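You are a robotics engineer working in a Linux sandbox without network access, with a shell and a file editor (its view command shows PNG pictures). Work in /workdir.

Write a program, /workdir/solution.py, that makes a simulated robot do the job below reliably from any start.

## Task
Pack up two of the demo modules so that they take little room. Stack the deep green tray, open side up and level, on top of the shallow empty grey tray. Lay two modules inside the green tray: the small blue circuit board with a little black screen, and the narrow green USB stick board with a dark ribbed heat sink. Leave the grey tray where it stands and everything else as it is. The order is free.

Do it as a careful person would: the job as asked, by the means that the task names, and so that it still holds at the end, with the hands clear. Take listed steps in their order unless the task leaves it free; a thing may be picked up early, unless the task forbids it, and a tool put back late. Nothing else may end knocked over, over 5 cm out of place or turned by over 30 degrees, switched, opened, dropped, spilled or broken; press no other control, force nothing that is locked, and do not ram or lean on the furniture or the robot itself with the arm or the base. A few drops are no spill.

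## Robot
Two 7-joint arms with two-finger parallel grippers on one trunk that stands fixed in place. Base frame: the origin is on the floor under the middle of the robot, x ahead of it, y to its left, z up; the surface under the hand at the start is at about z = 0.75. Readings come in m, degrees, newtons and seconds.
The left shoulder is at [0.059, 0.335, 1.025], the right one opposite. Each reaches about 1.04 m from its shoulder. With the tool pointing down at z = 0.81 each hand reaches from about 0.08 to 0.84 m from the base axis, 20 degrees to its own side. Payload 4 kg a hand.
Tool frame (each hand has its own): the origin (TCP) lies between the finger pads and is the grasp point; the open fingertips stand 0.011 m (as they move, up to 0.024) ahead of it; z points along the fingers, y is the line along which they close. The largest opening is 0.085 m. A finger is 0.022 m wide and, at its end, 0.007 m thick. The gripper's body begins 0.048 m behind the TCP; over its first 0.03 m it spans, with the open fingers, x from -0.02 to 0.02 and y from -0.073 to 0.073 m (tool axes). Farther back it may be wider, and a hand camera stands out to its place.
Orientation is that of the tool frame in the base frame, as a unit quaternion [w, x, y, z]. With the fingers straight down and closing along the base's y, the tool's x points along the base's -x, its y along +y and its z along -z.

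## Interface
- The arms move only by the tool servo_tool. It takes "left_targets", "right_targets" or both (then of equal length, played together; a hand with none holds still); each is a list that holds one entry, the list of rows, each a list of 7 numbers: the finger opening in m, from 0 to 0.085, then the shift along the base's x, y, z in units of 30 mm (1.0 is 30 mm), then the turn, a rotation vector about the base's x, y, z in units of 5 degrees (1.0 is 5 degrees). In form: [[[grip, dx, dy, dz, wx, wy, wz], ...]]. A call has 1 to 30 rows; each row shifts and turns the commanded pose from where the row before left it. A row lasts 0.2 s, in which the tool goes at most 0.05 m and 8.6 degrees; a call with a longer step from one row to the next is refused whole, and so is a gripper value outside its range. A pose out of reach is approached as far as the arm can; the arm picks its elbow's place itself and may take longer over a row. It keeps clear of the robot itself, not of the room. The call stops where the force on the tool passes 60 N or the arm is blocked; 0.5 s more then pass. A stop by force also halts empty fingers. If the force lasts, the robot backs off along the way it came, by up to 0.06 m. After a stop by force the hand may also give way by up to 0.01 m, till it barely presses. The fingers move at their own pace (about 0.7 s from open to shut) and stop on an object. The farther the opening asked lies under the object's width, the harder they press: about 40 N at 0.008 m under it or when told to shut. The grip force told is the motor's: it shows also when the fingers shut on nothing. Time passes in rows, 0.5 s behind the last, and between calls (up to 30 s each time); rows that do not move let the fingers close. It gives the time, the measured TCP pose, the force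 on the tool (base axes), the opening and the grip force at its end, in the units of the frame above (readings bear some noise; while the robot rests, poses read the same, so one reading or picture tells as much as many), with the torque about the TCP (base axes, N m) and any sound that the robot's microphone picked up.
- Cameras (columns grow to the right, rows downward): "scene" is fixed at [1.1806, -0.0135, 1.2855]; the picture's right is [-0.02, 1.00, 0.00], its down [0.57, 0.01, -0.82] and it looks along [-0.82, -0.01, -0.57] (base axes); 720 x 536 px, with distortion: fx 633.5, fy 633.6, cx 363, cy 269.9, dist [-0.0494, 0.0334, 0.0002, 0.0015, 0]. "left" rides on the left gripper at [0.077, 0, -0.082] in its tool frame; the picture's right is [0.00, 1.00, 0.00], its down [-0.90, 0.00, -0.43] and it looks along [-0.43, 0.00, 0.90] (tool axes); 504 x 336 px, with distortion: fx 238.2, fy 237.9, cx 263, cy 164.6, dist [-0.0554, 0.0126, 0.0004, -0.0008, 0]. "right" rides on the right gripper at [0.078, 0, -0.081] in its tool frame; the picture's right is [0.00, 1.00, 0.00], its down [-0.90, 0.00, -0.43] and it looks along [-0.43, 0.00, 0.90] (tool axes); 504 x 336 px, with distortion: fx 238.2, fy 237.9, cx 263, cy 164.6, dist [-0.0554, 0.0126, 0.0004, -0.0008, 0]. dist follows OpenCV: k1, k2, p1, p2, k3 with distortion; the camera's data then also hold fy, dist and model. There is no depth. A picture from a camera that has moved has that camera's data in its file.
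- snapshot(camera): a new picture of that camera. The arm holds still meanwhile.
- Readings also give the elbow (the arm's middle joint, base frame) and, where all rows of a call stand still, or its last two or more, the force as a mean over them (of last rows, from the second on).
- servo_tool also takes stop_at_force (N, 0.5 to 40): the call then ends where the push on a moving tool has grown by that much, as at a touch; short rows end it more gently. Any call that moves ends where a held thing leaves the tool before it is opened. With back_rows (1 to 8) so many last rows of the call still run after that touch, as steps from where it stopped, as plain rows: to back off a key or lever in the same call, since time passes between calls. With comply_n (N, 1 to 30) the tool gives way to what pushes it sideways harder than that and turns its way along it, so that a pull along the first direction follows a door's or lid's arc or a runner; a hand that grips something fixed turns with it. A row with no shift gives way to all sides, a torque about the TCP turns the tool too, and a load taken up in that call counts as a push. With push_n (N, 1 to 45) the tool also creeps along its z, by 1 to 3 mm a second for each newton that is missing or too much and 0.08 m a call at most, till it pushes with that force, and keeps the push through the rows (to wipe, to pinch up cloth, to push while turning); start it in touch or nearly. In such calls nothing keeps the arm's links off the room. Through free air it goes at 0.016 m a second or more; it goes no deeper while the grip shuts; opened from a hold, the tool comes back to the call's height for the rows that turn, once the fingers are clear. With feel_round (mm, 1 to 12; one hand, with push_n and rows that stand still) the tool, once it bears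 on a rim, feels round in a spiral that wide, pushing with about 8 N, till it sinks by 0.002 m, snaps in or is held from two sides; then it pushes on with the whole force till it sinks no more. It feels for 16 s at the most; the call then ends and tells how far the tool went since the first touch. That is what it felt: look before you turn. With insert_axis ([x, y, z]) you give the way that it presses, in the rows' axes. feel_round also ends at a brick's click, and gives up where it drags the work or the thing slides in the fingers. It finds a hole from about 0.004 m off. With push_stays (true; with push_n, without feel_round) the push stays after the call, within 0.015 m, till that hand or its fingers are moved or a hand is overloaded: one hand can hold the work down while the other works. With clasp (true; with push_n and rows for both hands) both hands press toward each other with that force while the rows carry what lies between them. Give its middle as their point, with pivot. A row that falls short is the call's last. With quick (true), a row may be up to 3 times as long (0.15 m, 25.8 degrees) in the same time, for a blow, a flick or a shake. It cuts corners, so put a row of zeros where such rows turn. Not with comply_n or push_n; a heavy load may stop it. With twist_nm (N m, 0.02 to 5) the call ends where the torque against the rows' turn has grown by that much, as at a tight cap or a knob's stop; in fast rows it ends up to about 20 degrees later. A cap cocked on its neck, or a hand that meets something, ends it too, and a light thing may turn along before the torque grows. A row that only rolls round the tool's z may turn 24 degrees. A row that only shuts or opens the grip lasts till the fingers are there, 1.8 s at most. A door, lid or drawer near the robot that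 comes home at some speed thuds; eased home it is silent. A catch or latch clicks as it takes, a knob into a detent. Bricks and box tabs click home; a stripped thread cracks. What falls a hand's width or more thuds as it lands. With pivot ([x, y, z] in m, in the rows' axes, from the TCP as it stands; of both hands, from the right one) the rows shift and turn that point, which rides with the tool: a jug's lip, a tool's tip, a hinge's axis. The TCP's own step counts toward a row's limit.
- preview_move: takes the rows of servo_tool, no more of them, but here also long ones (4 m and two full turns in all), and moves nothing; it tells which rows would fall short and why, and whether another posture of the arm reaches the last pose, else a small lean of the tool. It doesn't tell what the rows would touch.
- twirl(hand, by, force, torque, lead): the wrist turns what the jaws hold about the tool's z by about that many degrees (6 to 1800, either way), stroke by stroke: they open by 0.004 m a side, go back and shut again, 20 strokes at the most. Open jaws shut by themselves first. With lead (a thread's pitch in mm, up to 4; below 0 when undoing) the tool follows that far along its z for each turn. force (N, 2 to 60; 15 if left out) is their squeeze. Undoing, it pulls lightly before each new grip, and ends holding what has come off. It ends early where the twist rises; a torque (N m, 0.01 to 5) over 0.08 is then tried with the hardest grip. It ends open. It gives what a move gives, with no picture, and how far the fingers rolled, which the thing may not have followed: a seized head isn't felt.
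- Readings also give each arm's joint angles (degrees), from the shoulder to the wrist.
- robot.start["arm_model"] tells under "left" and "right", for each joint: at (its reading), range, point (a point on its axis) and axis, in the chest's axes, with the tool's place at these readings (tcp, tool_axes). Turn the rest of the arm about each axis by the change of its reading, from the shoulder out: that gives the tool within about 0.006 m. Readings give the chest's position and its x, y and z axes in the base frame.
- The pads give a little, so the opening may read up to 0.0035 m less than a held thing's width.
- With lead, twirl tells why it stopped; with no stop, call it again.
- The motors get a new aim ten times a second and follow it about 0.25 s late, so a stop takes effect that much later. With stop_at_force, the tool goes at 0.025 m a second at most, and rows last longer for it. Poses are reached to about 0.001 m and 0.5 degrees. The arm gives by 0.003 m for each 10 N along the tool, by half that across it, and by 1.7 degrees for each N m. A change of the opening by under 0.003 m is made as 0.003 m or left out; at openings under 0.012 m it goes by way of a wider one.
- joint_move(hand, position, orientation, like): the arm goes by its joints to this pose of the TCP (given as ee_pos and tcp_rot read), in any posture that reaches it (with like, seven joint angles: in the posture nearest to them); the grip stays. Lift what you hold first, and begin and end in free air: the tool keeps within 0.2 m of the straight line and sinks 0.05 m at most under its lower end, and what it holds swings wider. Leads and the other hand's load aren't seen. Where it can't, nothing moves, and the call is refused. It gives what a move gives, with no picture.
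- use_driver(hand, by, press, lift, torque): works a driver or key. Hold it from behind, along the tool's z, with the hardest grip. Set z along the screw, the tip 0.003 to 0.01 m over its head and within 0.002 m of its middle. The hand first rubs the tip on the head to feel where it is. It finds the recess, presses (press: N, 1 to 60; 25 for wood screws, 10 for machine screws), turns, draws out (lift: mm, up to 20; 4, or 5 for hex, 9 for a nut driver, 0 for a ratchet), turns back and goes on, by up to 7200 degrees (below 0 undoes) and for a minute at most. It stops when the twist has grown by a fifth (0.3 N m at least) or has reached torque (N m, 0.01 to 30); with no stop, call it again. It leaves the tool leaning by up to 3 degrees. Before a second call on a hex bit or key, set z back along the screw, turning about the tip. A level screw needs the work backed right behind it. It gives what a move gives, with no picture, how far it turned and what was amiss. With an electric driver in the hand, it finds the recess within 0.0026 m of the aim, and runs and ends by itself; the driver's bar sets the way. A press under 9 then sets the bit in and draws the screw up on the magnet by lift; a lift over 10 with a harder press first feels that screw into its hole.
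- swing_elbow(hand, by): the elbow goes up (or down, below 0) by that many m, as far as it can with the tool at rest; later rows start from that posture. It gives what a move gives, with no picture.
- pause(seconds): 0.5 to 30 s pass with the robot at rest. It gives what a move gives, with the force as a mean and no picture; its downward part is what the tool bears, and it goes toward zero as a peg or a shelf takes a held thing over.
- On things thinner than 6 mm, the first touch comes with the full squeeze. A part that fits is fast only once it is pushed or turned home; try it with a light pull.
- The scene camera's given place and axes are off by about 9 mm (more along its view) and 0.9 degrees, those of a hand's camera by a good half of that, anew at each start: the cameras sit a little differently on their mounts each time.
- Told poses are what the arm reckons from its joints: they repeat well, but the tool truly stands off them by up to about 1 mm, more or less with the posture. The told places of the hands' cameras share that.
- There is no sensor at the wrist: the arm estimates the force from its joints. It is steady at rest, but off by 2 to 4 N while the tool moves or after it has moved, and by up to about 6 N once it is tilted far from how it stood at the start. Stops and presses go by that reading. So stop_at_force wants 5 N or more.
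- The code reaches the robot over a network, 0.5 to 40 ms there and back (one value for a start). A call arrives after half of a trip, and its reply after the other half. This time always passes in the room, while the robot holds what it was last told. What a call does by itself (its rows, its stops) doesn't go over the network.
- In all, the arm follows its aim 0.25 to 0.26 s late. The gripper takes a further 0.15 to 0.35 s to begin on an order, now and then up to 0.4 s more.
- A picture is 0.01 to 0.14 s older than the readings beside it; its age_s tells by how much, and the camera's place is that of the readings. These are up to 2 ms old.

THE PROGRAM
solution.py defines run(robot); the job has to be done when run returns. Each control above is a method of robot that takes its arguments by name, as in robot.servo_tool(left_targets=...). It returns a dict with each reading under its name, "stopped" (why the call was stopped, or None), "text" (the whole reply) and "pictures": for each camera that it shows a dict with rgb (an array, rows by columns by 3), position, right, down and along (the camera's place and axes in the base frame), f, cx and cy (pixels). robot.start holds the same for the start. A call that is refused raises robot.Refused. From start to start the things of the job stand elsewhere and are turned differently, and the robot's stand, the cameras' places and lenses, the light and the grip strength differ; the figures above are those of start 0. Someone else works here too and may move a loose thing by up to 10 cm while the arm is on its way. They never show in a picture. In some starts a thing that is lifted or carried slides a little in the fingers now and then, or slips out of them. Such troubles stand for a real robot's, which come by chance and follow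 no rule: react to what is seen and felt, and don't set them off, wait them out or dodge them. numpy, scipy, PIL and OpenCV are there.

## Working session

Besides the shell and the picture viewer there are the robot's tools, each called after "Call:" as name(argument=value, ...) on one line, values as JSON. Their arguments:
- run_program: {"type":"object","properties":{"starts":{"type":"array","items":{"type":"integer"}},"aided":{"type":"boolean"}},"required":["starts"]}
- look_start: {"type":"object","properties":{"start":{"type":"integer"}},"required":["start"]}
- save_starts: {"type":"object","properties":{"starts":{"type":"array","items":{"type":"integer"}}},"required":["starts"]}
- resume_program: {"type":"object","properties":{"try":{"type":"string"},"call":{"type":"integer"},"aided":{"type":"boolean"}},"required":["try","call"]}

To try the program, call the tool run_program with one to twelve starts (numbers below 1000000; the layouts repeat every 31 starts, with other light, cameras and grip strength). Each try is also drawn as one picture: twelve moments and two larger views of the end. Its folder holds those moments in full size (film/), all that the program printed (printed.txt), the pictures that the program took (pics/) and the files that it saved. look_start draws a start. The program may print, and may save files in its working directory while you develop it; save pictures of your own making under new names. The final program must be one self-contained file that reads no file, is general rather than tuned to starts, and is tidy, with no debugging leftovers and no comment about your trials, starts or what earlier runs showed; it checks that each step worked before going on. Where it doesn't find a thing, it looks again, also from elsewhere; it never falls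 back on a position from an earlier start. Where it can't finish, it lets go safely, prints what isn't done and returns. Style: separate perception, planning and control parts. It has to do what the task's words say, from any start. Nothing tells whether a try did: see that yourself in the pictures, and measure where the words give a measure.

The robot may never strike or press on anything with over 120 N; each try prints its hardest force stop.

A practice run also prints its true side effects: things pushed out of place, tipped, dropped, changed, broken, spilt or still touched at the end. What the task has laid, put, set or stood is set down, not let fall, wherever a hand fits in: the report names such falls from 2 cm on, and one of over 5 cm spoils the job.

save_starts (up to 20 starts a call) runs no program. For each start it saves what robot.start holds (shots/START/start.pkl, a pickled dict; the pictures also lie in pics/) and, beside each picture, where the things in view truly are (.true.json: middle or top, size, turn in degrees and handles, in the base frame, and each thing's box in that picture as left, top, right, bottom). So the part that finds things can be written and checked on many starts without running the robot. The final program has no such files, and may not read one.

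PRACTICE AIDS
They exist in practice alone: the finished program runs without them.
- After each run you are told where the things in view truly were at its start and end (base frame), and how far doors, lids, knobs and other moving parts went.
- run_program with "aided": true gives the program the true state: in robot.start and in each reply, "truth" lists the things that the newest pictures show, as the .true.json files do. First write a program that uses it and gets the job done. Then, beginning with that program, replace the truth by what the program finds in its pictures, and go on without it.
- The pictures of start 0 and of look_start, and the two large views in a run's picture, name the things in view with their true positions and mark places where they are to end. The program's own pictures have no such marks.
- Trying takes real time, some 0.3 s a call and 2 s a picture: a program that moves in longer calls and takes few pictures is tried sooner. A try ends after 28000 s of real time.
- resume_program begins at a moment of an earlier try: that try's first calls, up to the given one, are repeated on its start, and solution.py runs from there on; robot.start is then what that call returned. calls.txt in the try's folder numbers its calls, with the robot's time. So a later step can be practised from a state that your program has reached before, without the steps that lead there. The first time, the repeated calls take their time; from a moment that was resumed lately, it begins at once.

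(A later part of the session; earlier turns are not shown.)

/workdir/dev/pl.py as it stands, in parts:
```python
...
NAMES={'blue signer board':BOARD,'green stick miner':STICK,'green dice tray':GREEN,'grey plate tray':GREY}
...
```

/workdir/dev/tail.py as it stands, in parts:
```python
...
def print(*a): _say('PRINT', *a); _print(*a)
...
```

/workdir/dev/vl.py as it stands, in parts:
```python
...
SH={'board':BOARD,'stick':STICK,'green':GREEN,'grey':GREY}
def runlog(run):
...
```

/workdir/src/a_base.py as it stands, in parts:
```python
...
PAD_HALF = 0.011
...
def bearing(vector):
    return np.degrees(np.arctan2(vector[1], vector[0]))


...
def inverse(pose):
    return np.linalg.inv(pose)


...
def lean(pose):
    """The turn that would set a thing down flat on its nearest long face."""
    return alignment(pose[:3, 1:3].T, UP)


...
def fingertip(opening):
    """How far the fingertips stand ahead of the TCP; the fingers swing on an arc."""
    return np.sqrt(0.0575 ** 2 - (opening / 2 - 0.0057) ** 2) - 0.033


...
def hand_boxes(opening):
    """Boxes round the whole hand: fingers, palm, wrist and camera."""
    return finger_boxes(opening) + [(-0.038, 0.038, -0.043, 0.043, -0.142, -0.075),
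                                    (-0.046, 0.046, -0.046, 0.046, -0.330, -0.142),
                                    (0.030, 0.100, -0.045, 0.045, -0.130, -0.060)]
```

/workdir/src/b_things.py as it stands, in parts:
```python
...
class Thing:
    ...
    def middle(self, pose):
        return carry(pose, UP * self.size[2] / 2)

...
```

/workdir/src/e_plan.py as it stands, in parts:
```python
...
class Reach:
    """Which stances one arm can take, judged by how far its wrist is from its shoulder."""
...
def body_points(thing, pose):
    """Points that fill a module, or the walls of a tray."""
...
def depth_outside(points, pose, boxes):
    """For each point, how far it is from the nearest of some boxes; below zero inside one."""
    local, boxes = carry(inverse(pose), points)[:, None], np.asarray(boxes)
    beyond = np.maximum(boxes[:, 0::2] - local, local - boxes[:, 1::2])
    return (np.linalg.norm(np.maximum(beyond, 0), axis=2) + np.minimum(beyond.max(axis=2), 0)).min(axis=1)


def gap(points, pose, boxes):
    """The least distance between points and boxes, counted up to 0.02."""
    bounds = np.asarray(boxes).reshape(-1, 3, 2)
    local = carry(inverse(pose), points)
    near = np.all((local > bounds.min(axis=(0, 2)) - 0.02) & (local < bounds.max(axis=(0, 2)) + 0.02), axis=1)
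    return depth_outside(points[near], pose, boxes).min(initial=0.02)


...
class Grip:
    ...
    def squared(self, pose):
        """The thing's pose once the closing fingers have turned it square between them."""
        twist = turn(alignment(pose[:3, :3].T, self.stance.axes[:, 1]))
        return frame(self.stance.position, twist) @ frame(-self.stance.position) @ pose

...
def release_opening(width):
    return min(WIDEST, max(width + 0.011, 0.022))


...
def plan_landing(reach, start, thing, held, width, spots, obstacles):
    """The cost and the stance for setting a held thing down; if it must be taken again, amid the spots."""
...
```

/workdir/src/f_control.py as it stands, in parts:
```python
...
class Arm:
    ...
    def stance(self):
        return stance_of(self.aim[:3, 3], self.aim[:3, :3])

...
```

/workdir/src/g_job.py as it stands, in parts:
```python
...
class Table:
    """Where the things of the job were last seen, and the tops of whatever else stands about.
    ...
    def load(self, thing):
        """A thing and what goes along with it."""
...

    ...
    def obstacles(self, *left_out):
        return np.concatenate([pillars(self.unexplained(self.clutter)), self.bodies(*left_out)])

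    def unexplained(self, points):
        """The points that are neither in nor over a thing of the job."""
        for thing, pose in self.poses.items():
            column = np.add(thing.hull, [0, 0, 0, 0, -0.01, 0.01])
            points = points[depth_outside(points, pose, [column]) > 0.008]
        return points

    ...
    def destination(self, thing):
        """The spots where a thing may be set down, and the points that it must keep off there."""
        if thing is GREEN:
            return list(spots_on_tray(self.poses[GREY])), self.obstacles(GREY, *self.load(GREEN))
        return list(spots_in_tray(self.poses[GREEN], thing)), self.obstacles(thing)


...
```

```bash
cd /workdir && cat src/g_job.py
```

```text
# ======================================================================================
# The job: what is known of the table, and the steps with their checks
# ======================================================================================

TRIES = 7
FINGER_SIGHT = np.array([0.0, 0.0, fingertip(WIDEST)]) - CAMERA_AT


class Stuck(Setback):
    """A step can't be done as things stand; the other steps come first."""


class Table:
    """Where the things of the job were last seen, and the tops of whatever else stands about.

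    A module that has been in a hand may lie any way up. Till it is seen again it has only a pose in let_go.
    """

    def __init__(self):
        self.poses = {}
        self.let_go = {}
        self.clutter = np.zeros((0, 3))

    def load(self, thing):
        """A thing and what goes along with it."""
        return [thing] + [module for module in MODULES if thing is GREEN and self.is_inside(module)]

    def note(self, thing, pose):
        change = pose @ inverse(self.poses.get(thing, pose))
        self.poses.update({one: change @ self.poses.get(one, pose) for one in self.load(thing)})

    def lose(self, module):
        self.let_go[module] = self.poses.pop(module)

    def lies(self, thing):
        """The ways up that are worth looking for from afar."""
        return LIES[:2] if thing in self.let_go else LIES[:1]

    def floors_at(self, thing, place):
        """The heights that a thing may rest on at a place."""
        if thing is GREEN:
            return [TABLE, TABLE + GREY.size[2]]
        if thing in MODULES and self.is_over_tray(place):
            return [carry(self.poses[GREEN], UP * GREEN_FLOOR)[2]]
        return [TABLE]

    def is_over_tray(self, place):
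        return GREEN in self.poses and np.abs(carry(inverse(self.poses[GREEN]), place)[:2]).max() < GREEN.size[0] / 2

    def unobstructed(self, view, thing):
        """A view without the things that may lie on top of this one."""
        above = THINGS[THINGS.index(thing) + 1:] if thing.is_tray else ()
        return view.without([other.outline(self.poses[other]) for other in above if other in self.poses])

    def bodies(self, *left_out):
        return np.concatenate([np.zeros((0, 3))] + [body_points(thing, pose) for thing, pose in self.poses.items()
                                                    if thing not in left_out])

    def obstacles(self, *left_out):
        return np.concatenate([pillars(self.unexplained(self.clutter)), self.bodies(*left_out)])

    def unexplained(self, points):
        """The points that are neither in nor over a thing of the job."""
        for thing, pose in self.poses.items():
            column = np.add(thing.hull, [0, 0, 0, 0, -0.01, 0.01])
            points = points[depth_outside(points, pose, [column]) > 0.008]
        return points

    def add_survey(self, points, middle):
        kept = np.linalg.norm(self.clutter[:, :2] - middle[:2], axis=1) > 0.08
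        self.clutter = self.unexplained(np.concatenate([self.clutter[kept], points]))

    def is_credible(self, thing, sighting, points, expected):
        """Whether to believe a sighting: it must match well, be in free room, and lie as usual or show a relief.

        A poorer match will do where the thing was expected, and for a relief in the green tray.
        """
        pose, middle = sighting.pose, thing.middle(sighting.pose)
        if sighting.quality < 0.6 or sighting.share < 0.35 or not TABLE - 0.012 < thing.bottom(pose) < TABLE + 0.06:
            return False
        matches = sighting.sure or expected is not None and thing.shift(pose, expected) < 0.012
        if thing.is_tray:
            return matches and pose[2, 2] > 0.8
        if gap(self.bodies(thing), pose, [thing.hull]) < -0.007:
            return False
        if np.sum(depth_outside(points, pose, [thing.hull]) < 0.005) >= 20:
            return matches or thing in self.let_go and self.is_over_tray(middle)
        return matches and pose[2, 2] > 0.999 and thing.bottom(pose) < self.floors_at(thing, middle)[0] + 0.002

    def is_inside(self, module):
        if module not in self.poses or GREEN not in self.poses:
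            return False
        outline = module.outline(inverse(self.poses[GREEN]) @ self.poses[module])
        return np.abs(outline[:, :2]).max() < GREEN.size[0] / 2 + 0.003 and outline[:, 2].max() < GREEN.size[2] + 0.005

    def is_laid(self, module):
        """Whether a module lies down in the green tray; the board has to have its screen up."""
        return self.is_inside(module) and (module is not BOARD or self.poses[module][2, 2] > 0.94)

    def is_stacked(self):
        """Whether the green tray stands level and well centred on the grey one."""
        if GREEN not in self.poses or GREY not in self.poses:
            return False
        pose = inverse(self.poses[GREY]) @ self.poses[GREEN]
        return (np.hypot(*pose[:2, 3]) < 0.012 and abs(pose[2, 3] - GREY.size[2]) < 0.006
                and pose[2, 2] > np.cos(np.radians(3.5)))

    def undone(self):
        return [module for module in MODULES if not self.is_laid(module)] + ([] if self.is_stacked() else [GREEN])

    def destination(self, thing):
        """The spots where a thing may be set down, and the points that it must keep off there."""
        if thing is GREEN:
            return list(spots_on_tray(self.poses[GREY])), self.obstacles(GREY, *self.load(GREEN))
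        return list(spots_in_tray(self.poses[GREEN], thing)), self.obstacles(thing)


class Search:
    """Finds the things with the cameras and keeps the table's record up to date."""

    def __init__(self, robot, table):
        self.robot, self.table = robot, table
        self.arms = {side: Arm(robot, side) for side in ("left", "right")}
        self.scene = Camera(robot.start["pictures"]["scene"])
        self.first_views = {side: arm.camera.view(robot.start["pictures"][side], arm.opening)
                            for side, arm in self.arms.items()}
        self.first_views["scene"] = self.scene.view(robot.start["pictures"]["scene"])

    def rest(self, but=None):
        for arm in self.arms.values():
            if arm.side != but:
                arm.rest()

    def use(self, side):
        """Get one arm ready for work and the other out of its way."""
        self.rest(but=side)
        if not self.arms[side].camera.calibrated:
            self.calibrate(self.arms[side])
        return self.arms[side]

    def calibrate(self, arm):
        """Hold the open fingers against bright table to learn how the camera sits."""
        views = [self.first_views[arm.side]]
        spot = brightest_ground(views[0], arm.reach.shoulder + [0.5, -arm.reach.shoulder[1] / 3, 0])
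        for swivel in (0, 35, -35, 70, -70):
            arm.travel(arm.reach.watching(spot, 0.22, FINGER_SIGHT, swivel))
            views.append(arm.look())
            arm.camera.calibrate(views)
            if arm.camera.calibrated:
                return
        arm.camera.calibrated = True

    def overviews(self):
        """Fresh views of the whole table: from the room's camera, then from both hands held high."""
        self.rest()
        yield self.scene.view(self.robot.snapshot(camera="scene")["pictures"]["scene"])
        for (distance, tilt), side, angle in itertools.product(((0.45, 30), (0.62, 42)), self.arms, (-35, 0, 35)):
            arm = self.use(side)
            heading = angle * np.sign(arm.reach.shoulder[1])
            arm.travel(Stance(arm.reach.shoulder + distance * flat(heading) + UP * 0.05, heading, tilt))
            yield arm.look()

    def leads(self, thing):
        """Places where a thing may be, the likeliest first. What fell out of the fingers hasn't gone far."""
        table = self.table
        if thing in table.poses:
            yield thing.middle(table.poses[thing])
        if thing in table.let_go:
            below = np.array([*thing.middle(table.let_go[thing])[:2], TABLE + 0.01])
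            yield below
            yield from (below + 0.11 * flat(angle) for angle in (90, 270, 180, 0))
        elif thing not in table.poses:
            sightings = [one for view in self.first_views.values() for one in detect(view, thing)]
            yield from (thing.middle(one.pose) for one in sorted(sightings, key=lambda one: -one.quality)[:3])
        for view in self.overviews():
            poses = [one.pose for one in detect(view, thing, TABLE, table.lies(thing))
                     if gap(table.bodies(thing), one.pose, [thing.hull]) > -0.007]
            yield from [thing.middle(pose) for pose in poses if thing.shift(pose, table.let_go.get(thing, pose)) < 0.4][:2]

    def recognise(self, views, thing, points, around):
        """The pose of a thing in some close views, or None if it isn't clearly there."""
        table = self.table
        views = [table.unobstructed(view, thing) for view in views]
        expected = table.poses.get(thing, table.let_go.get(thing))

        def guesses():
            yield [] if expected is None else [expected]
            yield [one.pose for one in detect(views[0], thing, table.floors_at(thing, around)[0])]
            if thing in table.let_go and len(points):
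                apart = spatial.KDTree(table.bodies(thing)[:, :2]).query(points[:, :2])[0] > 0.006
                yield [one.pose for one in detect_tumbled(views[0], thing, points[apart], around, table.floors_at)]

        best = Sighting(None)
        for poses in guesses():
            for sighting in (measure(views, thing, pose, points, table.floors_at) for pose in poses[:5]):
                if sighting.quality > best.quality and table.is_credible(thing, sighting, points, expected):
                    best = sighting
            if best.quality > 0.88:
                break
        return best.pose

    def nearest_arm(self, point):
        return self.use(min(self.arms.values(),
                            key=lambda one: np.linalg.norm(one.reach.shoulder - point) + 0.08 * one.resting).side)

    def is_worth_a_visit(self, thing, point):
        """Away from the green tray tall things may stand, so a lead there is first checked from high above."""
        middle = self.table.poses[GREEN][:3, 3] if GREEN in self.table.poses else [0.6, 0.0, TABLE]
        if np.linalg.norm(point - middle) < 0.45:
            return True
        arm = self.nearest_arm(point)
        arm.travel(arm.reach.watching(point, 0.42))
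        return any(one.quality > 0.85 and np.linalg.norm(thing.middle(one.pose) - point) < 0.1
                   for one in detect(arm.look(), thing, TABLE, self.table.lies(thing)))

    def inspect(self, thing, point):
        """Look closely at a place and note what stands there. Gives views and raised points if the thing does."""
        arm = self.nearest_arm(point)
        arm.travel(arm.reach.watching(point))
        views = [arm.look()]
        pose = self.recognise(views, thing, np.zeros((0, 3)), point)
        if pose is None and thing not in self.table.let_go:
            return None
        if pose is not None:
            self.table.note(thing, pose)
            if np.linalg.norm((thing.middle(pose) - point)[:2]) > 0.03:
                point = thing.middle(pose)
                arm.travel(arm.reach.watching(point))
                views = [arm.look()]
        for stance in survey_ring(arm.stance):
            arm.move(stance)
            views.append(arm.look())
        points = raised_points(views, point)
        self.table.add_survey(points, point)
        measured = self.recognise(views, thing, points, point)
        if measured is None and pose is not None:
            raise Setback(f"the {thing.name} changed while it was being looked at")
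        if measured is not None:
            self.table.note(thing, measured)
            return views, points
        return None

    def locate(self, thing):
        """Find a thing, looking wherever it may be. Gives the close views of it and the raised points."""
        tried = []
        for point in self.leads(thing):
            within_reach = min(np.linalg.norm(arm.reach.shoulder - point) for arm in self.arms.values()) < 1.1
            if within_reach and all(np.linalg.norm((point - other)[:2]) > 0.05 for other in tried):
                tried.append(point)
                seen = self.is_worth_a_visit(thing, point) and self.inspect(thing, point)
                if seen:
                    return seen
        raise Stuck(f"the {thing.name} is nowhere to be seen")

    def take_stock(self):
        """Look at the green tray: where it stands and which modules are in it."""
        views, points = self.locate(GREEN)
        for module in MODULES:
            pose = self.recognise(views, module, points, GREEN.middle(self.table.poses[GREEN]))
            if pose is not None:
                self.table.note(module, pose)
            elif module in self.table.poses and self.table.is_over_tray(module.middle(self.table.poses[module])):
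                self.table.lose(module)


class Handling:
    """One try at putting a module in the green tray, or the green tray on the grey one."""

    def __init__(self, arm, table, thing, grip, failed_grips):
        self.arm, self.table, self.thing, self.grip, self.failed_grips = arm, table, thing, grip, failed_grips
        self.support = GREY if thing is GREEN else GREEN
        self.held, self.held_opening, self.first_hold, self.trail = None, None, None, []

    @property
    def pose(self):
        return self.table.poses[self.thing]

    def fit(self, view, thing, sigmas=COARSE):
        return fit([self.table.unobstructed(view, thing)], thing, self.table.poses[thing], sigmas)

    def bad_grip(self, why):
        self.failed_grips.append(self.grip)
        return Setback(why)

    def move_in(self, *stops, step):
        try:
            self.arm.move(*stops, step=step)
        except Setback as setback:
            raise self.bad_grip(str(setback)) from setback

    def confirm(self, tolerance):
        """Check that the thing is still where it was, and keep the grip aimed at it."""
        seen = self.fit(self.arm.look(), self.thing)
        if seen.quality < 0.5 or self.thing.shift(self.pose, seen.pose) > tolerance:
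            raise Setback(f"the {self.thing.name} is not where it was")
        self.grip = replace(self.grip, stance=self.grip.stance.following(self.pose, seen.pose))
        self.table.note(self.thing, seen.pose)

    def approach(self):
        """Bring the open fingers down round the thing, looking on the way."""
        arm = self.arm
        arm.rise()
        arm.opening_asked = self.grip.opening
        self.move_in(self.grip.stance.at_height(max(TABLE + 0.11, self.grip.stance.position[2] + HOVER)), step=FAST)
        for height in (HOVER, self.thing.size[2] + 0.01):
            self.move_in(self.grip.stance.moved(UP * height), step=CAREFUL)
            self.confirm(0.012)
        self.move_in(self.grip.stance.at_height(arm.stance.position[2]), step=CAREFUL)
        if arm.lower(self.grip.stance) > 0.003:
            raise self.bad_grip(f"the hand touched something on its way to the {self.thing.name}")
        self.confirm(0.008)

    def close(self):
        """Shut the fingers and check that they hold the thing."""
        arm, grip = self.arm, self.grip
        arm.set_fingers(max(0.0, grip.width - 0.010))
        if not max(0.001, grip.width - 0.006) < arm.opening < grip.width + 0.008:
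            raise self.bad_grip(f"the fingers didn't close well on the {self.thing.name}")
        self.table.note(self.thing, grip.squared(self.pose))
        view = arm.look()
        seen = self.fit(view, self.thing)
        if seen.quality > 0.8:
            self.table.note(self.thing, seen.pose)
        self.held, self.held_opening, self.trail = inverse(view.tool) @ self.pose, arm.opening, [arm.stance]
        self.first_hold = view, self.held

    def is_holding(self):
        return self.held is not None and self.arm.opening > max(0.0008, self.held_opening - 0.0065)

    def bring(self, stops):
        """Carry the thing, then see how it sits in the fingers and whether its support has stayed put."""
        arm, table = self.arm, self.table
        try:
            arm.move(*stops, step=CAREFUL)
            self.trail += stops
        except Setback as setback:
            arm.set_fingers(arm.opening_asked)
            if self.is_holding() and "left the tool" not in str(setback):
                raise self.bad_grip(str(setback)) from setback
        finally:
            table.note(self.thing, arm.aim @ self.held)
        if not self.is_holding():
            raise Setback(f"the {self.thing.name} slipped out of the fingers")
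        view = arm.look()
        self.held = follow_slide(self.thing, *self.first_hold, view)
        table.note(self.thing, arm.aim @ self.held)
        unmoved, seen = self.fit(view, self.support, sigmas=()), self.fit(view, self.support)
        if unmoved.share > 0.5 and seen.sure and seen.quality > unmoved.quality + 0.08:
            table.note(self.support, seen.pose)
        elif unmoved.share > 0.5 and unmoved.quality < 0.55:
            raise Setback(f"the {self.support.name} is not where it was")

    def deliver(self):
        """Lift the thing, carry it over its spot and set it down there, planning anew after each look."""
        arm, table, thing = self.arm, self.table, self.thing
        for leg in range(6):
            landing = plan_landing(arm.reach, arm.stance, thing, self.held, self.grip.width,
                                   *table.destination(thing))[1]
            if landing is None:
                break
            if leg > 0 and thing.shift(landing.at_height(arm.aim[2, 3]).pose @ self.held, self.pose) < 0.015:
                arm.move(landing.at_height(arm.aim[2, 3]), step=CAREFUL)
                return self.set_down(landing)
            route = plan_route(arm.reach, arm.stance, landing, thing, self.held, self.grip.width,
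                               table.obstacles(*table.load(thing)))
            if route is None:
                break
            self.bring(route[:1] if leg == 0 else route)
        raise self.bad_grip(f"there is no clear way for the {thing.name}")

    def set_down(self, stance):
        """Lower the thing until it bears on what is under it, and ease off. An early touch is felt twice."""
        arm = self.arm
        past = stance.moved(-UP * (0.002 if self.thing.is_tray else 0.004))
        if arm.lower(past) > 0.012:
            arm.lower(past)
        self.table.note(self.thing, arm.measured() @ self.held)
        arm.move(arm.stance.moved(UP * 0.002))
        if not self.is_holding():
            raise Setback(f"the {self.thing.name} slipped out of the fingers")

    def put_back(self):
        """Return what is still held to where it came from; failing that, lower it where it is."""
        try:
            self.arm.move(self.arm.stance, *self.trail[:0:-1], step=CAREFUL)
            self.set_down(self.trail[0])
        except Setback:
            if self.is_holding():
                self.arm.lower(self.arm.stance.at_height(self.trail[0].position[2]))

    def run(self):
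        self.approach()
        try:
            self.close()
            self.deliver()
        except Setback:
            if self.is_holding():
                self.put_back()
            raise
        finally:
            if self.thing in MODULES:
                self.table.lose(self.thing)
            self.arm.set_fingers(release_opening(self.grip.width) if self.held is not None else self.grip.opening)
            self.arm.rise()


class Job:
    def __init__(self, robot):
        self.table = Table()
        self.search = Search(robot, self.table)
        self.failed_grips = []

    def transfer(self, thing):
        """Put a module in the green tray, or the green tray on the grey one."""
        table, search = self.table, self.search
        if thing is not GREEN:
            search.locate(thing)
            if table.is_laid(thing):
                return
        elif GREY not in table.poses or np.linalg.norm((table.poses[GREY] - table.poses[GREEN])[:2, 3]) > 0.11:
            search.locate(GREY)
        grip = plan_grip([arm.reach for arm in search.arms.values()], thing, table.poses[thing],
                         table.obstacles(thing), *table.destination(thing), self.failed_grips)
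        if grip is None:
            raise Stuck(f"no hand can get at the {thing.name}")
        Handling(search.use(grip.reach.side), table, thing, grip, self.failed_grips).run()

    def work(self):
        """Take stock and do the next step, until nothing is left or nothing more can be tried."""
        tries, times_stuck = dict.fromkeys(THINGS, 0), dict.fromkeys(THINGS, 0)
        for count in range(4 * TRIES):
            thing = GREEN
            try:
                if count == 0:
                    self.search.rest()
                self.search.take_stock()
                hopeful = [one for one in self.table.undone() if tries[one] < TRIES and times_stuck[one] < 3]
                if not hopeful:
                    return
                thing = min(hopeful, key=times_stuck.get)
                tries[thing] += 1
                self.transfer(thing)
            except Setback as setback:
                print(f"Setback: {setback}.")
                times_stuck[thing] += isinstance(setback, Stuck)
                if times_stuck[GREEN] > 3:
                    return

    def finish(self):
        """Take both hands out of the way and tell how the job stands."""
        for arm in self.search.arms.values():
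            try:
                arm.rest()
            except Setback as setback:
                print(f"The {arm.side} hand didn't get back to rest: {setback}.")
        undone = self.table.undone()
        for thing in undone:
            print(f"Not done: the {thing.name} is not {'on the grey' if thing is GREEN else 'in the green'} tray.")
        if not undone:
            print("Done: both modules lie in the green tray, which stands on the grey tray.")


def run(robot):
    job = Job(robot)
    job.work()
    job.finish()
```

```bash
cd /workdir && cat dev/build.sh dev/x_drop.py; ls dev; ls runs | tail -20; cat dev/tail*.py 2>/dev/null | head -150
```

```text
#!/bin/bash
cd /workdir
if [ "$1" = final ]; then cat src/[a-g]*.py > solution.py; else cat src/[a-g]*.py dev/tail.py $2 > solution.py; fi
python3 -m py_compile solution.py && rm -rf __pycache__ && wc -l solution.py

_rng = np.random.default_rng(int(time.time()))
_left = {BOARD: 2, STICK: 1, GREEN: 1}
_bring = Handling.bring
def _bring2(h, stops):
    if len(stops) > 1 and _left[h.thing] > 0:
        _left[h.thing] -= 1
        goal = h.table.poses[h.support]
        edge = (_rng.uniform(0.06, 0.09) if h.thing is not GREEN else _rng.uniform(0.03, 0.12))
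        path = [one for a, b in zip(stops, stops[1:]) for one in h.arm.reach.between(a, b, 0.004)]
        inside = [np.abs(carry(inverse(goal), h.thing.middle(one.pose @ h.held))[:2]).max() < edge for one in path]
        if any(inside) and not inside[0]:
            h.arm.move(*stops[:1], path[inside.index(True)].moved(UP * (0 if h.thing is GREEN else _rng.uniform(0, 0.008))), step=CAREFUL)
            h.table.note(h.thing, h.arm.aim @ h.held)
            h.arm.set_fingers(min(WIDEST, h.grip.width + 0.025)); h.held_opening = 1
            raise Setback('STAGED drop of ' + _SHORT[h.thing])
    return _bring(h, stops)
Handling.bring = _bring2
build.sh
collect.py
det.pkl
exlib.py
list.py
m1.png
m2.png
mont.py
pl.py
pm.py
r_det.py
sum.py
t_cal.py
t_cal2.py
t_det.py
t_fing.py
t_opt.py
t_plan.py
t_rel.py
t_right.py
t_side.py
t_slide.py
t_st.py
tail.py
v_fit.py
v_miss.py
v_show.py
vl.py
x_drop.py
x_show.py
x_side.py
010_start0
011_start0
012_start16
012_start21
012_start3
013_start11
013_start13
013_start25
013_start28
013_start30
013_start8
014_start16
015_start16
016_start16
017_start1
017_start2
017_start4
017_start5
017_start6
017_start7


# ---------------- development logging ----------------
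import pickle, time, traceback
_NAMES = {'blue signer board': BOARD, 'green stick miner': STICK, 'green dice tray': GREEN, 'grey plate tray': GREY}
_T, _LINES, _VIEWS, _STATE = {}, [], [], {'t': 0, 'n': 0, 'pics': 0}
_SHORT = {BOARD: 'board', STICK: 'stick', GREEN: 'green', GREY: 'grey'}
def _say(*a): _LINES.append('%3d %5.1f ' % (_STATE['n'], _STATE['t']) + ' '.join(str(x) for x in a))
def _mm(v): return '(' + ' '.join('%.0f' % (1000 * x) for x in v) + ')'
def _upd(r):
    for t in r.get('truth') or []:
        if t['name'] in _NAMES and 'centre' in t: _T[_NAMES[t['name']]] = t
def _err(th, pose):
    if pose is None: return 'None'
    s = _mm(th.middle(pose)) + ' y%.0f l%.0f' % (bearing(pose[:3, 0]), np.degrees(np.arccos(np.clip(pose[2, 2], -1, 1))))
    if th in _T:
        t = _T[th]
        s += ' E' + _mm(th.middle(pose) - t['centre']) + '%.0f T%.0f' % (wrap(bearing(pose[:3, 0]) - t['yaw'] - 90 * (th is STICK), 90 if th.is_tray else 360), t['tilt'])
    return s
def _st(s): return _mm(s.position) + ' h%.0f t%.0f' % (s.heading, s.tilt)
class _Proxy:
    def __init__(s, robot): s._r = robot; s.start = robot.start; s.Refused = robot.Refused; _upd(robot.start)
    def __getattr__(s, name):
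        def call(**k):
            r = getattr(s._r, name)(**k); _STATE['n'] += 1; _STATE['t'] = r.get('t', _STATE['t']); _upd(r)
            if name == 'snapshot': _STATE['pics'] += 1; _STATE['truth'] = r.get('truth')
            odd = [l for l in r['text'].split('\n') if not l.startswith(('left_', 'right_', 't:', 'chest', 'left joints', 'right joints', 'truth'))]
            if name != 'snapshot' and (r.get('stopped') or any('sound' in l or 'reach' in l for l in odd)): _say('   reply', r.get('stopped'), [l[:150] for l in odd])
            return r
        return call
_fit = fit
_LAST = {}
def fit(views, thing, pose, sigmas=COARSE):
    s = _fit(views, thing, pose, sigmas); _LAST['fit'] = s
    import sys
    who = sys._getframe(1).f_code.co_name
    if who == 'fit': who = sys._getframe(2).f_code.co_name
    if who not in ('<listcomp>', 'detect', 'measure', 'detect_tumbled'): _say('   fit', who, _SHORT[thing], 'q%.2f s%.2f d%.0f' % (s.quality, s.share, 1000 * thing.shift(pose, s.pose)), _err(thing, s.pose))
    return s
_measure = measure
_follow = follow_slide
def follow_slide(th, before, held, after):
    h = _follow(th, before, held, after)
    _say('   slide', _SHORT[th], 'LOST' if h is held else '%.0f' % (1000 * th.shift(h, held)), _err(th, after.tool @ h))
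    return h
def measure(views, thing, pose, points, floors):
    s = _measure(views, thing, pose, points, floors)
    if s.quality > 0.6: _say('   measure', len(views), _SHORT[thing], 'q%.2f s%.2f' % (s.quality, s.share), _err(thing, s.pose))
    return s
def _wrap(owner, name, before=None, after=None):
    f = getattr(owner, name) if owner else globals()[name]
    def g(*a, **k):
        if before: _say(before(*a))
        t0 = time.process_time(); r = f(*a, **k); dt = time.process_time() - t0
        if after:
            m = after(r, *a)
            if m: _say(m, '[%.0fs]' % dt if dt > 3 else '')
        return r
    setattr(owner, name, g) if owner else globals().__setitem__(name, g)
_wrap(Job, 'transfer', before=lambda j, th: 'TRANSFER ' + _SHORT[th])
_wrap(Search, 'inspect', before=lambda j, th, p: ' inspect %s %s' % (_SHORT[th], _mm(p)))
_wrap(Search, 'is_worth_a_visit', after=lambda r, s, th, p: None if r else ' glance rejected ' + _mm(p))
_wrap(Camera, 'calibrate', after=lambda r, c, v: ' calibrate %d %s %s' % (len(v), c.calibrated, _mm(c.mount_error[:3, 3])))
_wrap(None, 'plan_grip', after=lambda g, *a: ' grip ' + ('None' if g is None else '%s %s w%.0f o%.0f sq%.0f gap%.0f' % (g.reach.side, _st(g.stance), g.width * 1000, g.opening * 1000, 1000 * a[1].shift(a[2], g.squared(a[2])), 1000 * gap(a[3], g.stance.pose, hand_boxes(g.opening)))))
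_wrap(None, 'plan_route', after=lambda r, reach, start, goal, th, held, *a: ' route ' + ('None' if r is None else '%d level %.0f to %s' % (len(r), 1000 * (th.bottom(r[0].pose @ held) - TABLE), _st(goal))))
_wrap(Arm, 'lower', after=lambda r, a, s: '  lowered %.1f F%s' % (1000 * r, a.reading[a.side + '_ft_force']))
_wrap(Arm, 'set_fingers', after=lambda r, a, o: None if o == WIDEST and a.aim[2, 3] > 0.85 else '  fingers %.0f -> %.1f' % (1000 * o, 1000 * a.opening))
_look = Arm.look
def _look2(a):
    v = _look(a)
    _VIEWS.append(dict(n=_STATE['n'], side=a.side, rgb=v.rgb.clip(0, 255).astype(np.uint8), open=(v.open * 255).astype(np.uint8), pose=v.pose, tool=v.tool, lens=v.lens, truth=_STATE.get('truth'), poses={_SHORT[k]: p for k, p in _STATE['job'].table.poses.items()}, opening=a.opening, joints=a.reading[a.side + '_joint angles']))
    return v
Arm.look = _look2
_init = Job.__init__
def _init2(j, robot): _STATE['job'] = j; _init(j, robot)
Job.__init__ = _init2
_print = print
def print(*a): _say('PRINT', *a); _print(*a)
_run = run
def run(robot):
    try: _run(_Proxy(robot))
    except Exception:
        _say(traceback.format_exc()); _print(traceback.format_exc()[-700:])
    finally:
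        _say('END pics', _STATE['pics'])
        open('log.txt', 'w').write('\n'.join(_LINES) + '\n')
        pickle.dump(dict(views=_VIEWS, clutter=_STATE['job'].table.clutter), open('log.pkl', 'wb'))
```

```bash
cd /workdir && sed -n '/^20[0-9] /,$p' runs/017_start6/log.txt | cut -c1-170 | head -70; ls runs/017_start6 runs/017_start6/film; cat dev/vl.py dev/t_rel.py dev/pl.py
```

```text
207 262.8    measure 6 grey q0.91 s1.00 (711 -217 756) y61 l0 E(0 -1 0)0 T0
207 262.8  grip right (600 43 781) h308 t0 w3 o25 sq0 gap15 
210 268.4    fit confirm green q0.94 s0.69 d7 (653 84 764) y38 l0 E(-4 -2 0)-0 T0
212 269.6    fit confirm green q0.93 s0.64 d1 (652 83 764) y38 l0 E(-5 -3 0)-0 T0
214 273.1   lowered -0.5 F[-1.0, -0.2, 0.7] 
215 273.1    fit confirm green q0.94 s0.38 d4 (654 86 764) y39 l0 E(-3 -0 -0)1 T0
217 275.2   fingers 0 -> 2.1 
218 275.2    fit close green q0.92 s0.41 d7 (649 83 764) y39 l0 E(-4 -0 -0)1 T0
218 275.2  route 3 level 32 to (676 -280 793) h-30 t0 
220 276.4    slide green 1 (649 83 796) y39 l0 E(-4 -0 -0)1 T1
220 276.4    fit bring grey q0.00 s0.00 d0 (711 -217 756) y61 l0 E(0 -1 0)0 T0
220 276.4    fit bring grey q0.00 s0.00 d0 (711 -217 756) y61 l0 E(0 -1 0)0 T0
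220 276.4  route 3 level 32 to (676 -280 794) h-30 t0 
223 282.0   fingers 28 -> 27.9 
225 283.6   fingers 22 -> 22.0 
226 284.9 PRINT Setback: STAGED drop of green.
226 284.9  inspect green (645 -131 797)
228 288.2    measure 1 green q0.96 s0.70 (645 -133 764) y51 l0 E(-0 -2 -7)0 T6
238 294.4    measure 6 green q0.93 s0.78 (644 -133 775) y51 l7 E(-1 -2 4)0 T6
238 294.4    measure 6 board q0.95 s0.97 (674 -122 771) y143 l0 E(-1 -1 2)1 T6
238 294.4    measure 6 stick q0.95 s0.86 (624 -141 771) y-41 l0 E(2 -2 4)-1 T96
238 294.4 TRANSFER green
238 294.4  grip None 
238 294.4 PRINT Setback: no hand can get at the green tray.
238 294.4  inspect green (644 -133 775)
240 301.4    measure 1 green q0.94 s0.76 (644 -132 775) y51 l7 E(-1 -1 4)0 T6
250 307.0    measure 6 green q0.93 s0.77 (644 -133 775) y51 l7 E(-1 -2 4)0 T6
250 307.0    measure 6 board q0.95 s0.97 (674 -122 771) y143 l0 E(-1 -1 2)1 T6
250 307.0    measure 6 stick q0.95 s0.86 (624 -141 771) y-41 l0 E(2 -2 4)-1 T96
250 307.0 TRANSFER green
250 307.0  grip None 
250 307.0 PRINT Setback: no hand can get at the green tray.
250 307.0  inspect green (644 -133 775)
252 313.6    measure 1 green q0.93 s0.76 (644 -132 775) y51 l7 E(-1 -1 4)0 T6
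262 319.2    measure 6 green q0.93 s0.78 (644 -133 775) y51 l7 E(-1 -2 4)0 T6
262 319.2    measure 6 board q0.95 s0.97 (674 -122 771) y143 l0 E(-1 -1 2)1 T6
262 319.2    measure 6 stick q0.95 s0.86 (624 -141 771) y-41 l0 E(2 -2 4)-1 T96
262 319.2 TRANSFER green
262 319.2  grip None 
262 319.2 PRINT Setback: no hand can get at the green tray.
262 319.2  inspect green (644 -133 775)
264 326.0    measure 1 green q0.93 s0.76 (644 -133 775) y51 l7 E(-1 -2 4)0 T6
274 331.5    measure 6 green q0.93 s0.78 (644 -133 775) y51 l7 E(-1 -2 4)0 T6
274 331.5    measure 6 board q0.95 s0.97 (674 -122 771) y143 l0 E(-1 -1 2)1 T6
274 331.5    measure 6 stick q0.95 s0.86 (624 -141 771) y-41 l0 E(2 -2 4)-1 T96
275 339.4 PRINT Not done: the green tray is not on the grey tray.
275 339.4 END pics 113
runs/017_start6:
calls.txt
film
film.png
log.pkl
log.txt
pics
printed.txt
solution.py

runs/017_start6/film:
00_0s.png
01_18s.png
02_44s.png
03_63s.png
04_83s.png
05_107s.png
06_137s.png
07_164s.png
08_210s.png
09_252s.png
10_301s.png
11_339s.png
# usage: vl.py run cols scale n1 n2 ...   (views at call numbers; 'c' = clutter map)
exec(open('dev/pl.py').read())
SH={'board':BOARD,'stick':STICK,'green':GREEN,'grey':GREY}
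def runlog(run):
    a=str(run).split('_'); d=glob.glob('runs/%03d_start%s'%(int(a[0]),a[1] if len(a)>1 else '*'))[0]; return pickle.load(open(d+'/log.pkl','rb'))
def mkview(e):
    v=View.__new__(View); v.rgb=e['rgb'].astype(np.float32); v.open=e['open'].astype(np.float32)/255; v.pose=e['pose']; v.tool=e['tool']; v.lens=e['lens']; return v
def clutter_map(P,poses,size=(1008,672)):
    im=np.zeros((700,1050,3),np.uint8)
    px=lambda p: np.stack([(0.5-p[...,1])*1050,(1.1-p[...,0])*1050],-1).astype(int)
    for p in P[np.argsort(P[:,2])]:
        c=cv2.applyColorMap(np.uint8([[np.clip((p[2]-TABLE)/0.07*255,0,255)]]),cv2.COLORMAP_JET)[0,0].tolist(); cv2.circle(im,tuple(px(p).tolist()),1,c,-1)
    for k,p in poses.items(): cv2.polylines(im,[cv2.convexHull(px(SH[k].outline(p)).astype(np.int32))],True,(255,255,255),1)
    return cv2.resize(im,size,interpolation=cv2.INTER_AREA)
if __name__=='__main__':
    L=runlog(sys.argv[1]); cols=int(sys.argv[2]); sc=float(sys.argv[3]); ims=[]
    for n in sys.argv[4:]:
        if n=='c': ims.append(clutter_map(L['clutter'],L['views'][-1]['poses'],(int(504*sc),int(336*sc)))); continue
        plain=n.endswith('p'); e=min(L['views'],key=lambda e:abs(e['n']-int(n.rstrip('p'))))
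        im=draw(mkview(e),[] if plain else [(SH[k],p,(0,0,255)) for k,p in e['poses'].items()],sc,not plain); cv2.putText(im,str(e['n']),(5,18),0,0.6,(0,255,255),2); ims.append(im)
    pm(ims,'dev/m1.png',cols)
exec(open('dev/vl.py').read().split("if __name__")[0])
def rep(th,p): return '%s yaw%.0f pitch%.1f roll%.1f'%((th.middle(p)*1000).round(),bearing(p[:3,0]),np.degrees(np.arcsin(p[2,0])),np.degrees(np.arctan2(p[2,1],p[2,2])))
def surveys(L):
    V=L['views']; i=0
    while i+6<=len(V):
        g=V[i:i+6]
        if g[-1]['n']-g[0]['n']==10 and np.ptp([e['tool'][2,3] for e in g])<0.004 and len({e['side'] for e in g})==1 and np.linalg.norm(g[1]['tool'][:3,3]-g[0]['tool'][:3,3])<0.04: yield g; i+=6
        else: i+=1
if __name__=='__main__':
  for run in sys.argv[1:]:
    L=runlog(run)
    for g in surveys(L):
        V=[mkview(e) for e in g]; mid=V[0].at_height(np.array([263.,165.]),TABLE+0.01)
        P=raised_points(V,mid); eye=np.mean([v.pose[:3,3] for v in V],0)
        TP=true_poses(g[0]['truth']); T={NAMES[t['name']]:t for t in g[0]['truth'] if t['name'] in NAMES and 'centre' in t}
        for th,p in TP.items():
            if np.linalg.norm((th.middle(p)-mid)[:2])>0.15 or (th is GREY and np.linalg.norm((TP.get(GREEN,np.eye(4))-p)[:2,3])<0.1): continue
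            W=[v.without([o.outline(TP[o]) for o in MODULES if o in TP]) for v in V] if th is GREEN else V
            s=fit(W,th,p); 
            for k in range(4):
                q=fit_relief(th,s.pose,P,eye)
                if th.shift(q,s.pose)<0.003: break
                s=fit(W,th,q,FINE)
            print(run,g[0]['n'],th.name[:5],'q%.2f'%s.quality,k,rep(th,q),'dz %.1f'%(1000*(th.middle(q)[2]-T[th]['centre'][2])),'T',T[th]['tilt'])
import os,sys,pickle,glob,time
sys.path.insert(0,'dev'); from pm import pm
for _f in sorted(glob.glob('src/[a-g]*.py')): exec(compile(open(_f).read(),_f,'exec'))
NAMES={'blue signer board':BOARD,'green stick miner':STICK,'green dice tray':GREEN,'grey plate tray':GREY}
def true_poses(truth):
    out={}
    for t in truth:
        if t['name'] in NAMES and 'centre' in t:
            th=NAMES[t['name']]
            out[th]=frame([*t['centre'][:2],t['foot_top_z'][0]],turn(UP*(t['yaw']+(90 if th is STICK else 0))))
    return out
def load(f):
    log=pickle.load(open(f,'rb')); M={'scene':np.eye(4)}; G={}
    for cam in ('left','right','scene'):
        es=[e for e in log if e['cam']==cam]; G[cam]=white_balance(es[0]['pic']['rgb'])
        if cam!='scene': M[cam]=find_mount_error([View(e['pic'],G[cam]) for e in es if e['read'][cam+'_opening']>0.084])
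    for e in log:
        c=e['cam']; e['cal']=M[c] is not None and c!='scene'
        e['view']=View(e['pic'],G[c],M[c] if M[c] is not None else np.eye(4),None if c=='scene' else e['read'][c+'_opening'])
    return log
def err(th,p,q):
    return (p[:3,3]-q[:3,3])*1000, wrap(bearing(p[:3,0])-bearing(q[:3,0]),90 if th.is_tray else 360)
def draw(view,items,scale=2,mask=True):
    im=view.rgb.clip(0,255).astype(np.uint8)[...,::-1].copy()
    if mask: im[view.open<0.5]=im[view.open<0.5]//2+np.array([60,0,60],np.uint8)
    im=cv2.resize(im,None,fx=scale,fy=scale,interpolation=cv2.INTER_CUBIC)
    for th,pose,col in items:
        uv=(view.project(carry(pose,corners(th.hull)))+.5)*scale
        for i in range(8):
            for b in (1,2,4):
                if i&b: cv2.line(im,tuple(uv[i].astype(int).tolist()),tuple(uv[i^b].astype(int).tolist()),col,1)
    return im
```

```bash
cd /workdir && cat > dev/t_grip.py <<'E'
exec(open('dev/vl.py').read().split("if __name__")[0])
L=runlog(sys.argv[1]); th=SH[sys.argv[2]]
n=int(sys.argv[3]) if len(sys.argv)>3 else 10**6
e=min(L['views'],key=lambda e:abs(e['n']-n))
T=Table(); T.poses={SH[k]:p for k,p in e['poses'].items()}; T.clutter=L['clutter']
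R=[Reach('left',np.array([0.059,0.335,1.025])),Reach('right',np.array([0.059,-0.335,1.025]))]
pose=T.poses[th]; obs=T.obstacles(th); own=body_points(th,pose); spots,oas=T.destination(th)
for k,p in T.poses.items(): print(k.name,(k.middle(p)*1000).round(),round(bearing(p[:3,0])),np.round(lean(p)))
rows=[]
for c,g in (tray_grips if th.is_tray else module_grips)(R,th,pose):
    tool,tip=g.stance.pose,fingertip(g.width)
    sweep=(-PAD_HALF,PAD_HALF,-g.opening/2,g.opening/2,tip-0.024,tip)
    a=gap(obs,tool,hand_boxes(g.opening)+[sweep]); b=gap(own,tool,hand_boxes(g.opening))
    rows.append((c,a,b,g))
rows.sort(key=lambda r:r[0])
print(len(rows), sum(r[1]>0.0005 for r in rows), sum(r[1]>0.0005 and r[2]>0.0005 for r in rows))
for c,a,b,g in [r for r in rows if r[1]>0.0005 and r[2]>0.0005][:8]:
    held=inverse(g.stance.pose)@g.squared(pose)
    print('%.1f'%c,round(a*1000),round(b*1000),g.reach.side,(g.stance.position*1000).round(),round(g.stance.heading),g.stance.tilt,plan_landing(g.reach,g.stance,th,held,g.width,spots,oas)[0])
    land=plan_landing(g.reach,g.stance,th,held,g.width,spots,oas[:0])[1]
    if land is not None: print('    free landing gaps', gap(oas,land.pose@held,[th.hull]), gap(oas,land.pose,hand_boxes(release_opening(g.width))))
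E
python3 dev/t_grip.py 17_6 green; python3 dev/vl.py 17_6 2 1.5 264 c
```

```text
green tray [ 644. -133.  775.] 51 [5. 5. 0.]
blue board [ 675. -122.  771.] 143 [0. 0. 0.]
USB stick board [ 624. -141.  771.] -41 [0. 0. 0.]
grey tray [ 711. -217.  756.] 61 [-0. -0.  0.]
246 180 180
0.2 4 8 right [ 701. -178.  800.] 51 0 inf
    free landing gaps -0.013951864956242677 0.02
0.4 15 10 right [ 598. -190.  792.] 321 0 inf
    free landing gaps -0.013591571398571343 0.02
0.5 6 10 right [690. -75. 791.] -39 0 inf
    free landing gaps -0.013605104943878874 0.02
0.5 3 8 right [ 700. -179.  801.] 51 5 inf
    free landing gaps -0.013951864956242677 0.02
0.7 15 10 right [ 597. -189.  793.] 321 5 inf
    free landing gaps -0.013591571398571343 0.02
0.8 6 10 right [689. -74. 792.] -39 5 inf
    free landing gaps -0.012133683904495984 0.02
0.8 3 8 right [ 700. -180.  802.] 51 10 inf
    free landing gaps -0.01392788151028801 0.02
1.0 16 10 right [ 596. -188.  794.] 321 10 inf
    free landing gaps -0.013591571398571343 0.02
```

View /workdir/dev/m1.png

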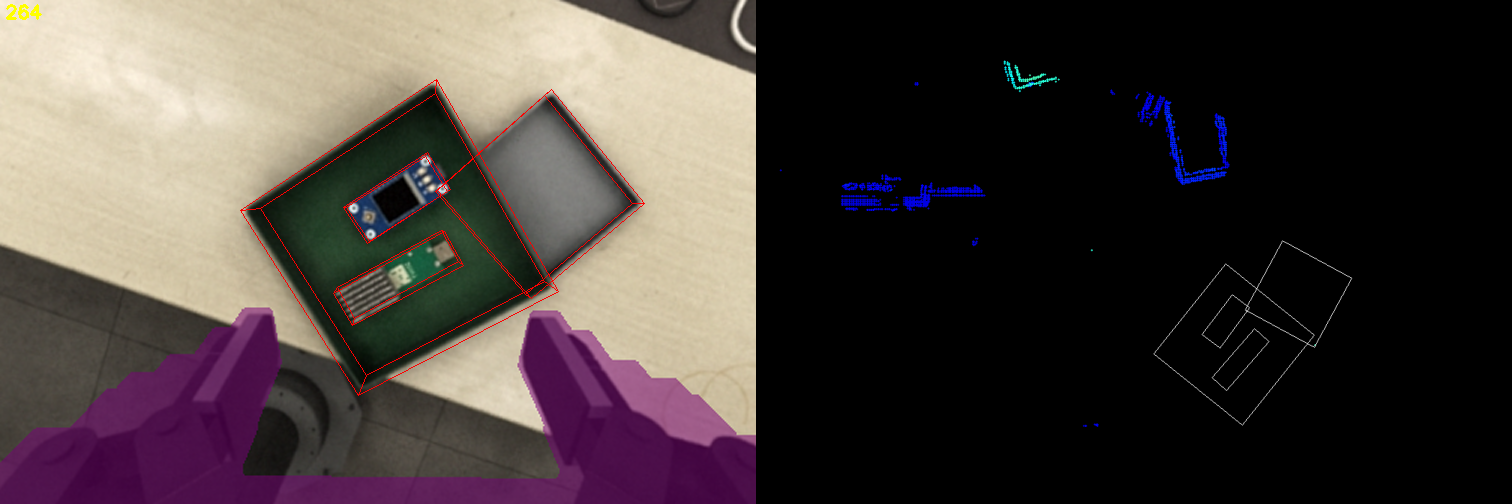

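```bash
cd /workdir && cat >> dev/t_grip.py <<'E'
if land is not None:
    bad=oas[depth_outside(oas,land.pose@held,[th.hull])<0.005]; print(len(bad),(bad[:10]*1000).round())
    C=T.unexplained(T.clutter); near=C[np.linalg.norm((C-th.middle(land.pose@held))[:,:2],axis=1)<0.12]; print((near*1000).round())
    print([m.name for m in T.load(th)])
E
python3 dev/t_grip.py 17_6 green | tail -30
```

```text
green tray [ 644. -133.  775.] 51 [5. 5. 0.]
blue board [ 675. -122.  771.] 143 [0. 0. 0.]
USB stick board [ 624. -141.  771.] -41 [0. 0. 0.]
grey tray [ 711. -217.  756.] 61 [-0. -0.  0.]
246 180 180
0.2 4 8 right [ 701. -178.  800.] 51 0 inf
    free landing gaps -0.013951864956242677 0.02
0.4 15 10 right [ 598. -190.  792.] 321 0 inf
    free landing gaps -0.013591571398571343 0.02
0.5 6 10 right [690. -75. 791.] -39 0 inf
    free landing gaps -0.013605104943878874 0.02
0.5 3 8 right [ 700. -179.  801.] 51 5 inf
    free landing gaps -0.013951864956242677 0.02
0.7 15 10 right [ 597. -189.  793.] 321 5 inf
    free landing gaps -0.013591571398571343 0.02
0.8 6 10 right [689. -74. 792.] -39 5 inf
    free landing gaps -0.012133683904495984 0.02
0.8 3 8 right [ 700. -180.  802.] 51 10 inf
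    free landing gaps -0.01392788151028801 0.02
1.0 16 10 right [ 596. -188.  794.] 321 10 inf
    free landing gaps -0.013591571398571343 0.02
6 [[ 643. -240.  761.]
 [ 643. -240.  765.]
 [ 643. -240.  769.]
 [ 643. -240.  773.]
 [ 643. -240.  777.]
 [ 643. -240.  781.]]
[[ 643. -240.  781.]]
['green tray', 'blue board', 'USB stick board']
```

```bash
cd /workdir && cat > dev/t_tr.py <<'E'
exec(open('dev/vl.py').read().split("if __name__")[0])
L=runlog(sys.argv[1])
for n in sys.argv[2:]:
    e=min(L['views'],key=lambda e:abs(e['n']-int(n)))
    print(e['n'],[{k:v for k,v in t.items() if k not in('box',)} for t in e['truth'] if t['name'] in NAMES and 'stick' in t['name']])
E
python3 dev/t_tr.py 17_2 185; python3 dev/t_tr.py 17_4 149 264 426; python3 dev/t_tr.py 17_7 236; python3 dev/vl.py 17_2 2 1.5 185p 195p; cp dev/m1.png dev/m2.png; python3 dev/vl.py 17_4 2 1.5 149p 159p 264p 426p
```

```text
186 [{'name': 'green stick miner', 'centre': [0.589, -0.017, 0.795], 'size': [0.026, 0.017, 0.086], 'yaw': -8.0, 'tilt': 179, 'foot_top_z': [0.752, 0.838]}]
149 [{'name': 'green stick miner', 'centre': [0.619, 0.074, 0.782], 'size': [0.026, 0.017, 0.086], 'yaw': 5.0, 'tilt': 126, 'foot_top_z': [0.75, 0.815]}]
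264 [{'name': 'green stick miner', 'centre': [0.634, 0.072, 0.784], 'size': [0.026, 0.017, 0.086], 'yaw': -23.0, 'tilt': 128, 'foot_top_z': [0.75, 0.818]}]
426 [{'name': 'green stick miner', 'centre': [0.777, -0.242, 0.791], 'size': [0.026, 0.017, 0.086], 'yaw': -29.0, 'tilt': 118, 'foot_top_z': [0.762, 0.82]}]
236 [{'name': 'green stick miner', 'centre': [0.629, 0.088, 0.772], 'size': [0.026, 0.017, 0.086], 'yaw': -88.0, 'tilt': 108, 'foot_top_z': [0.751, 0.794]}]
```

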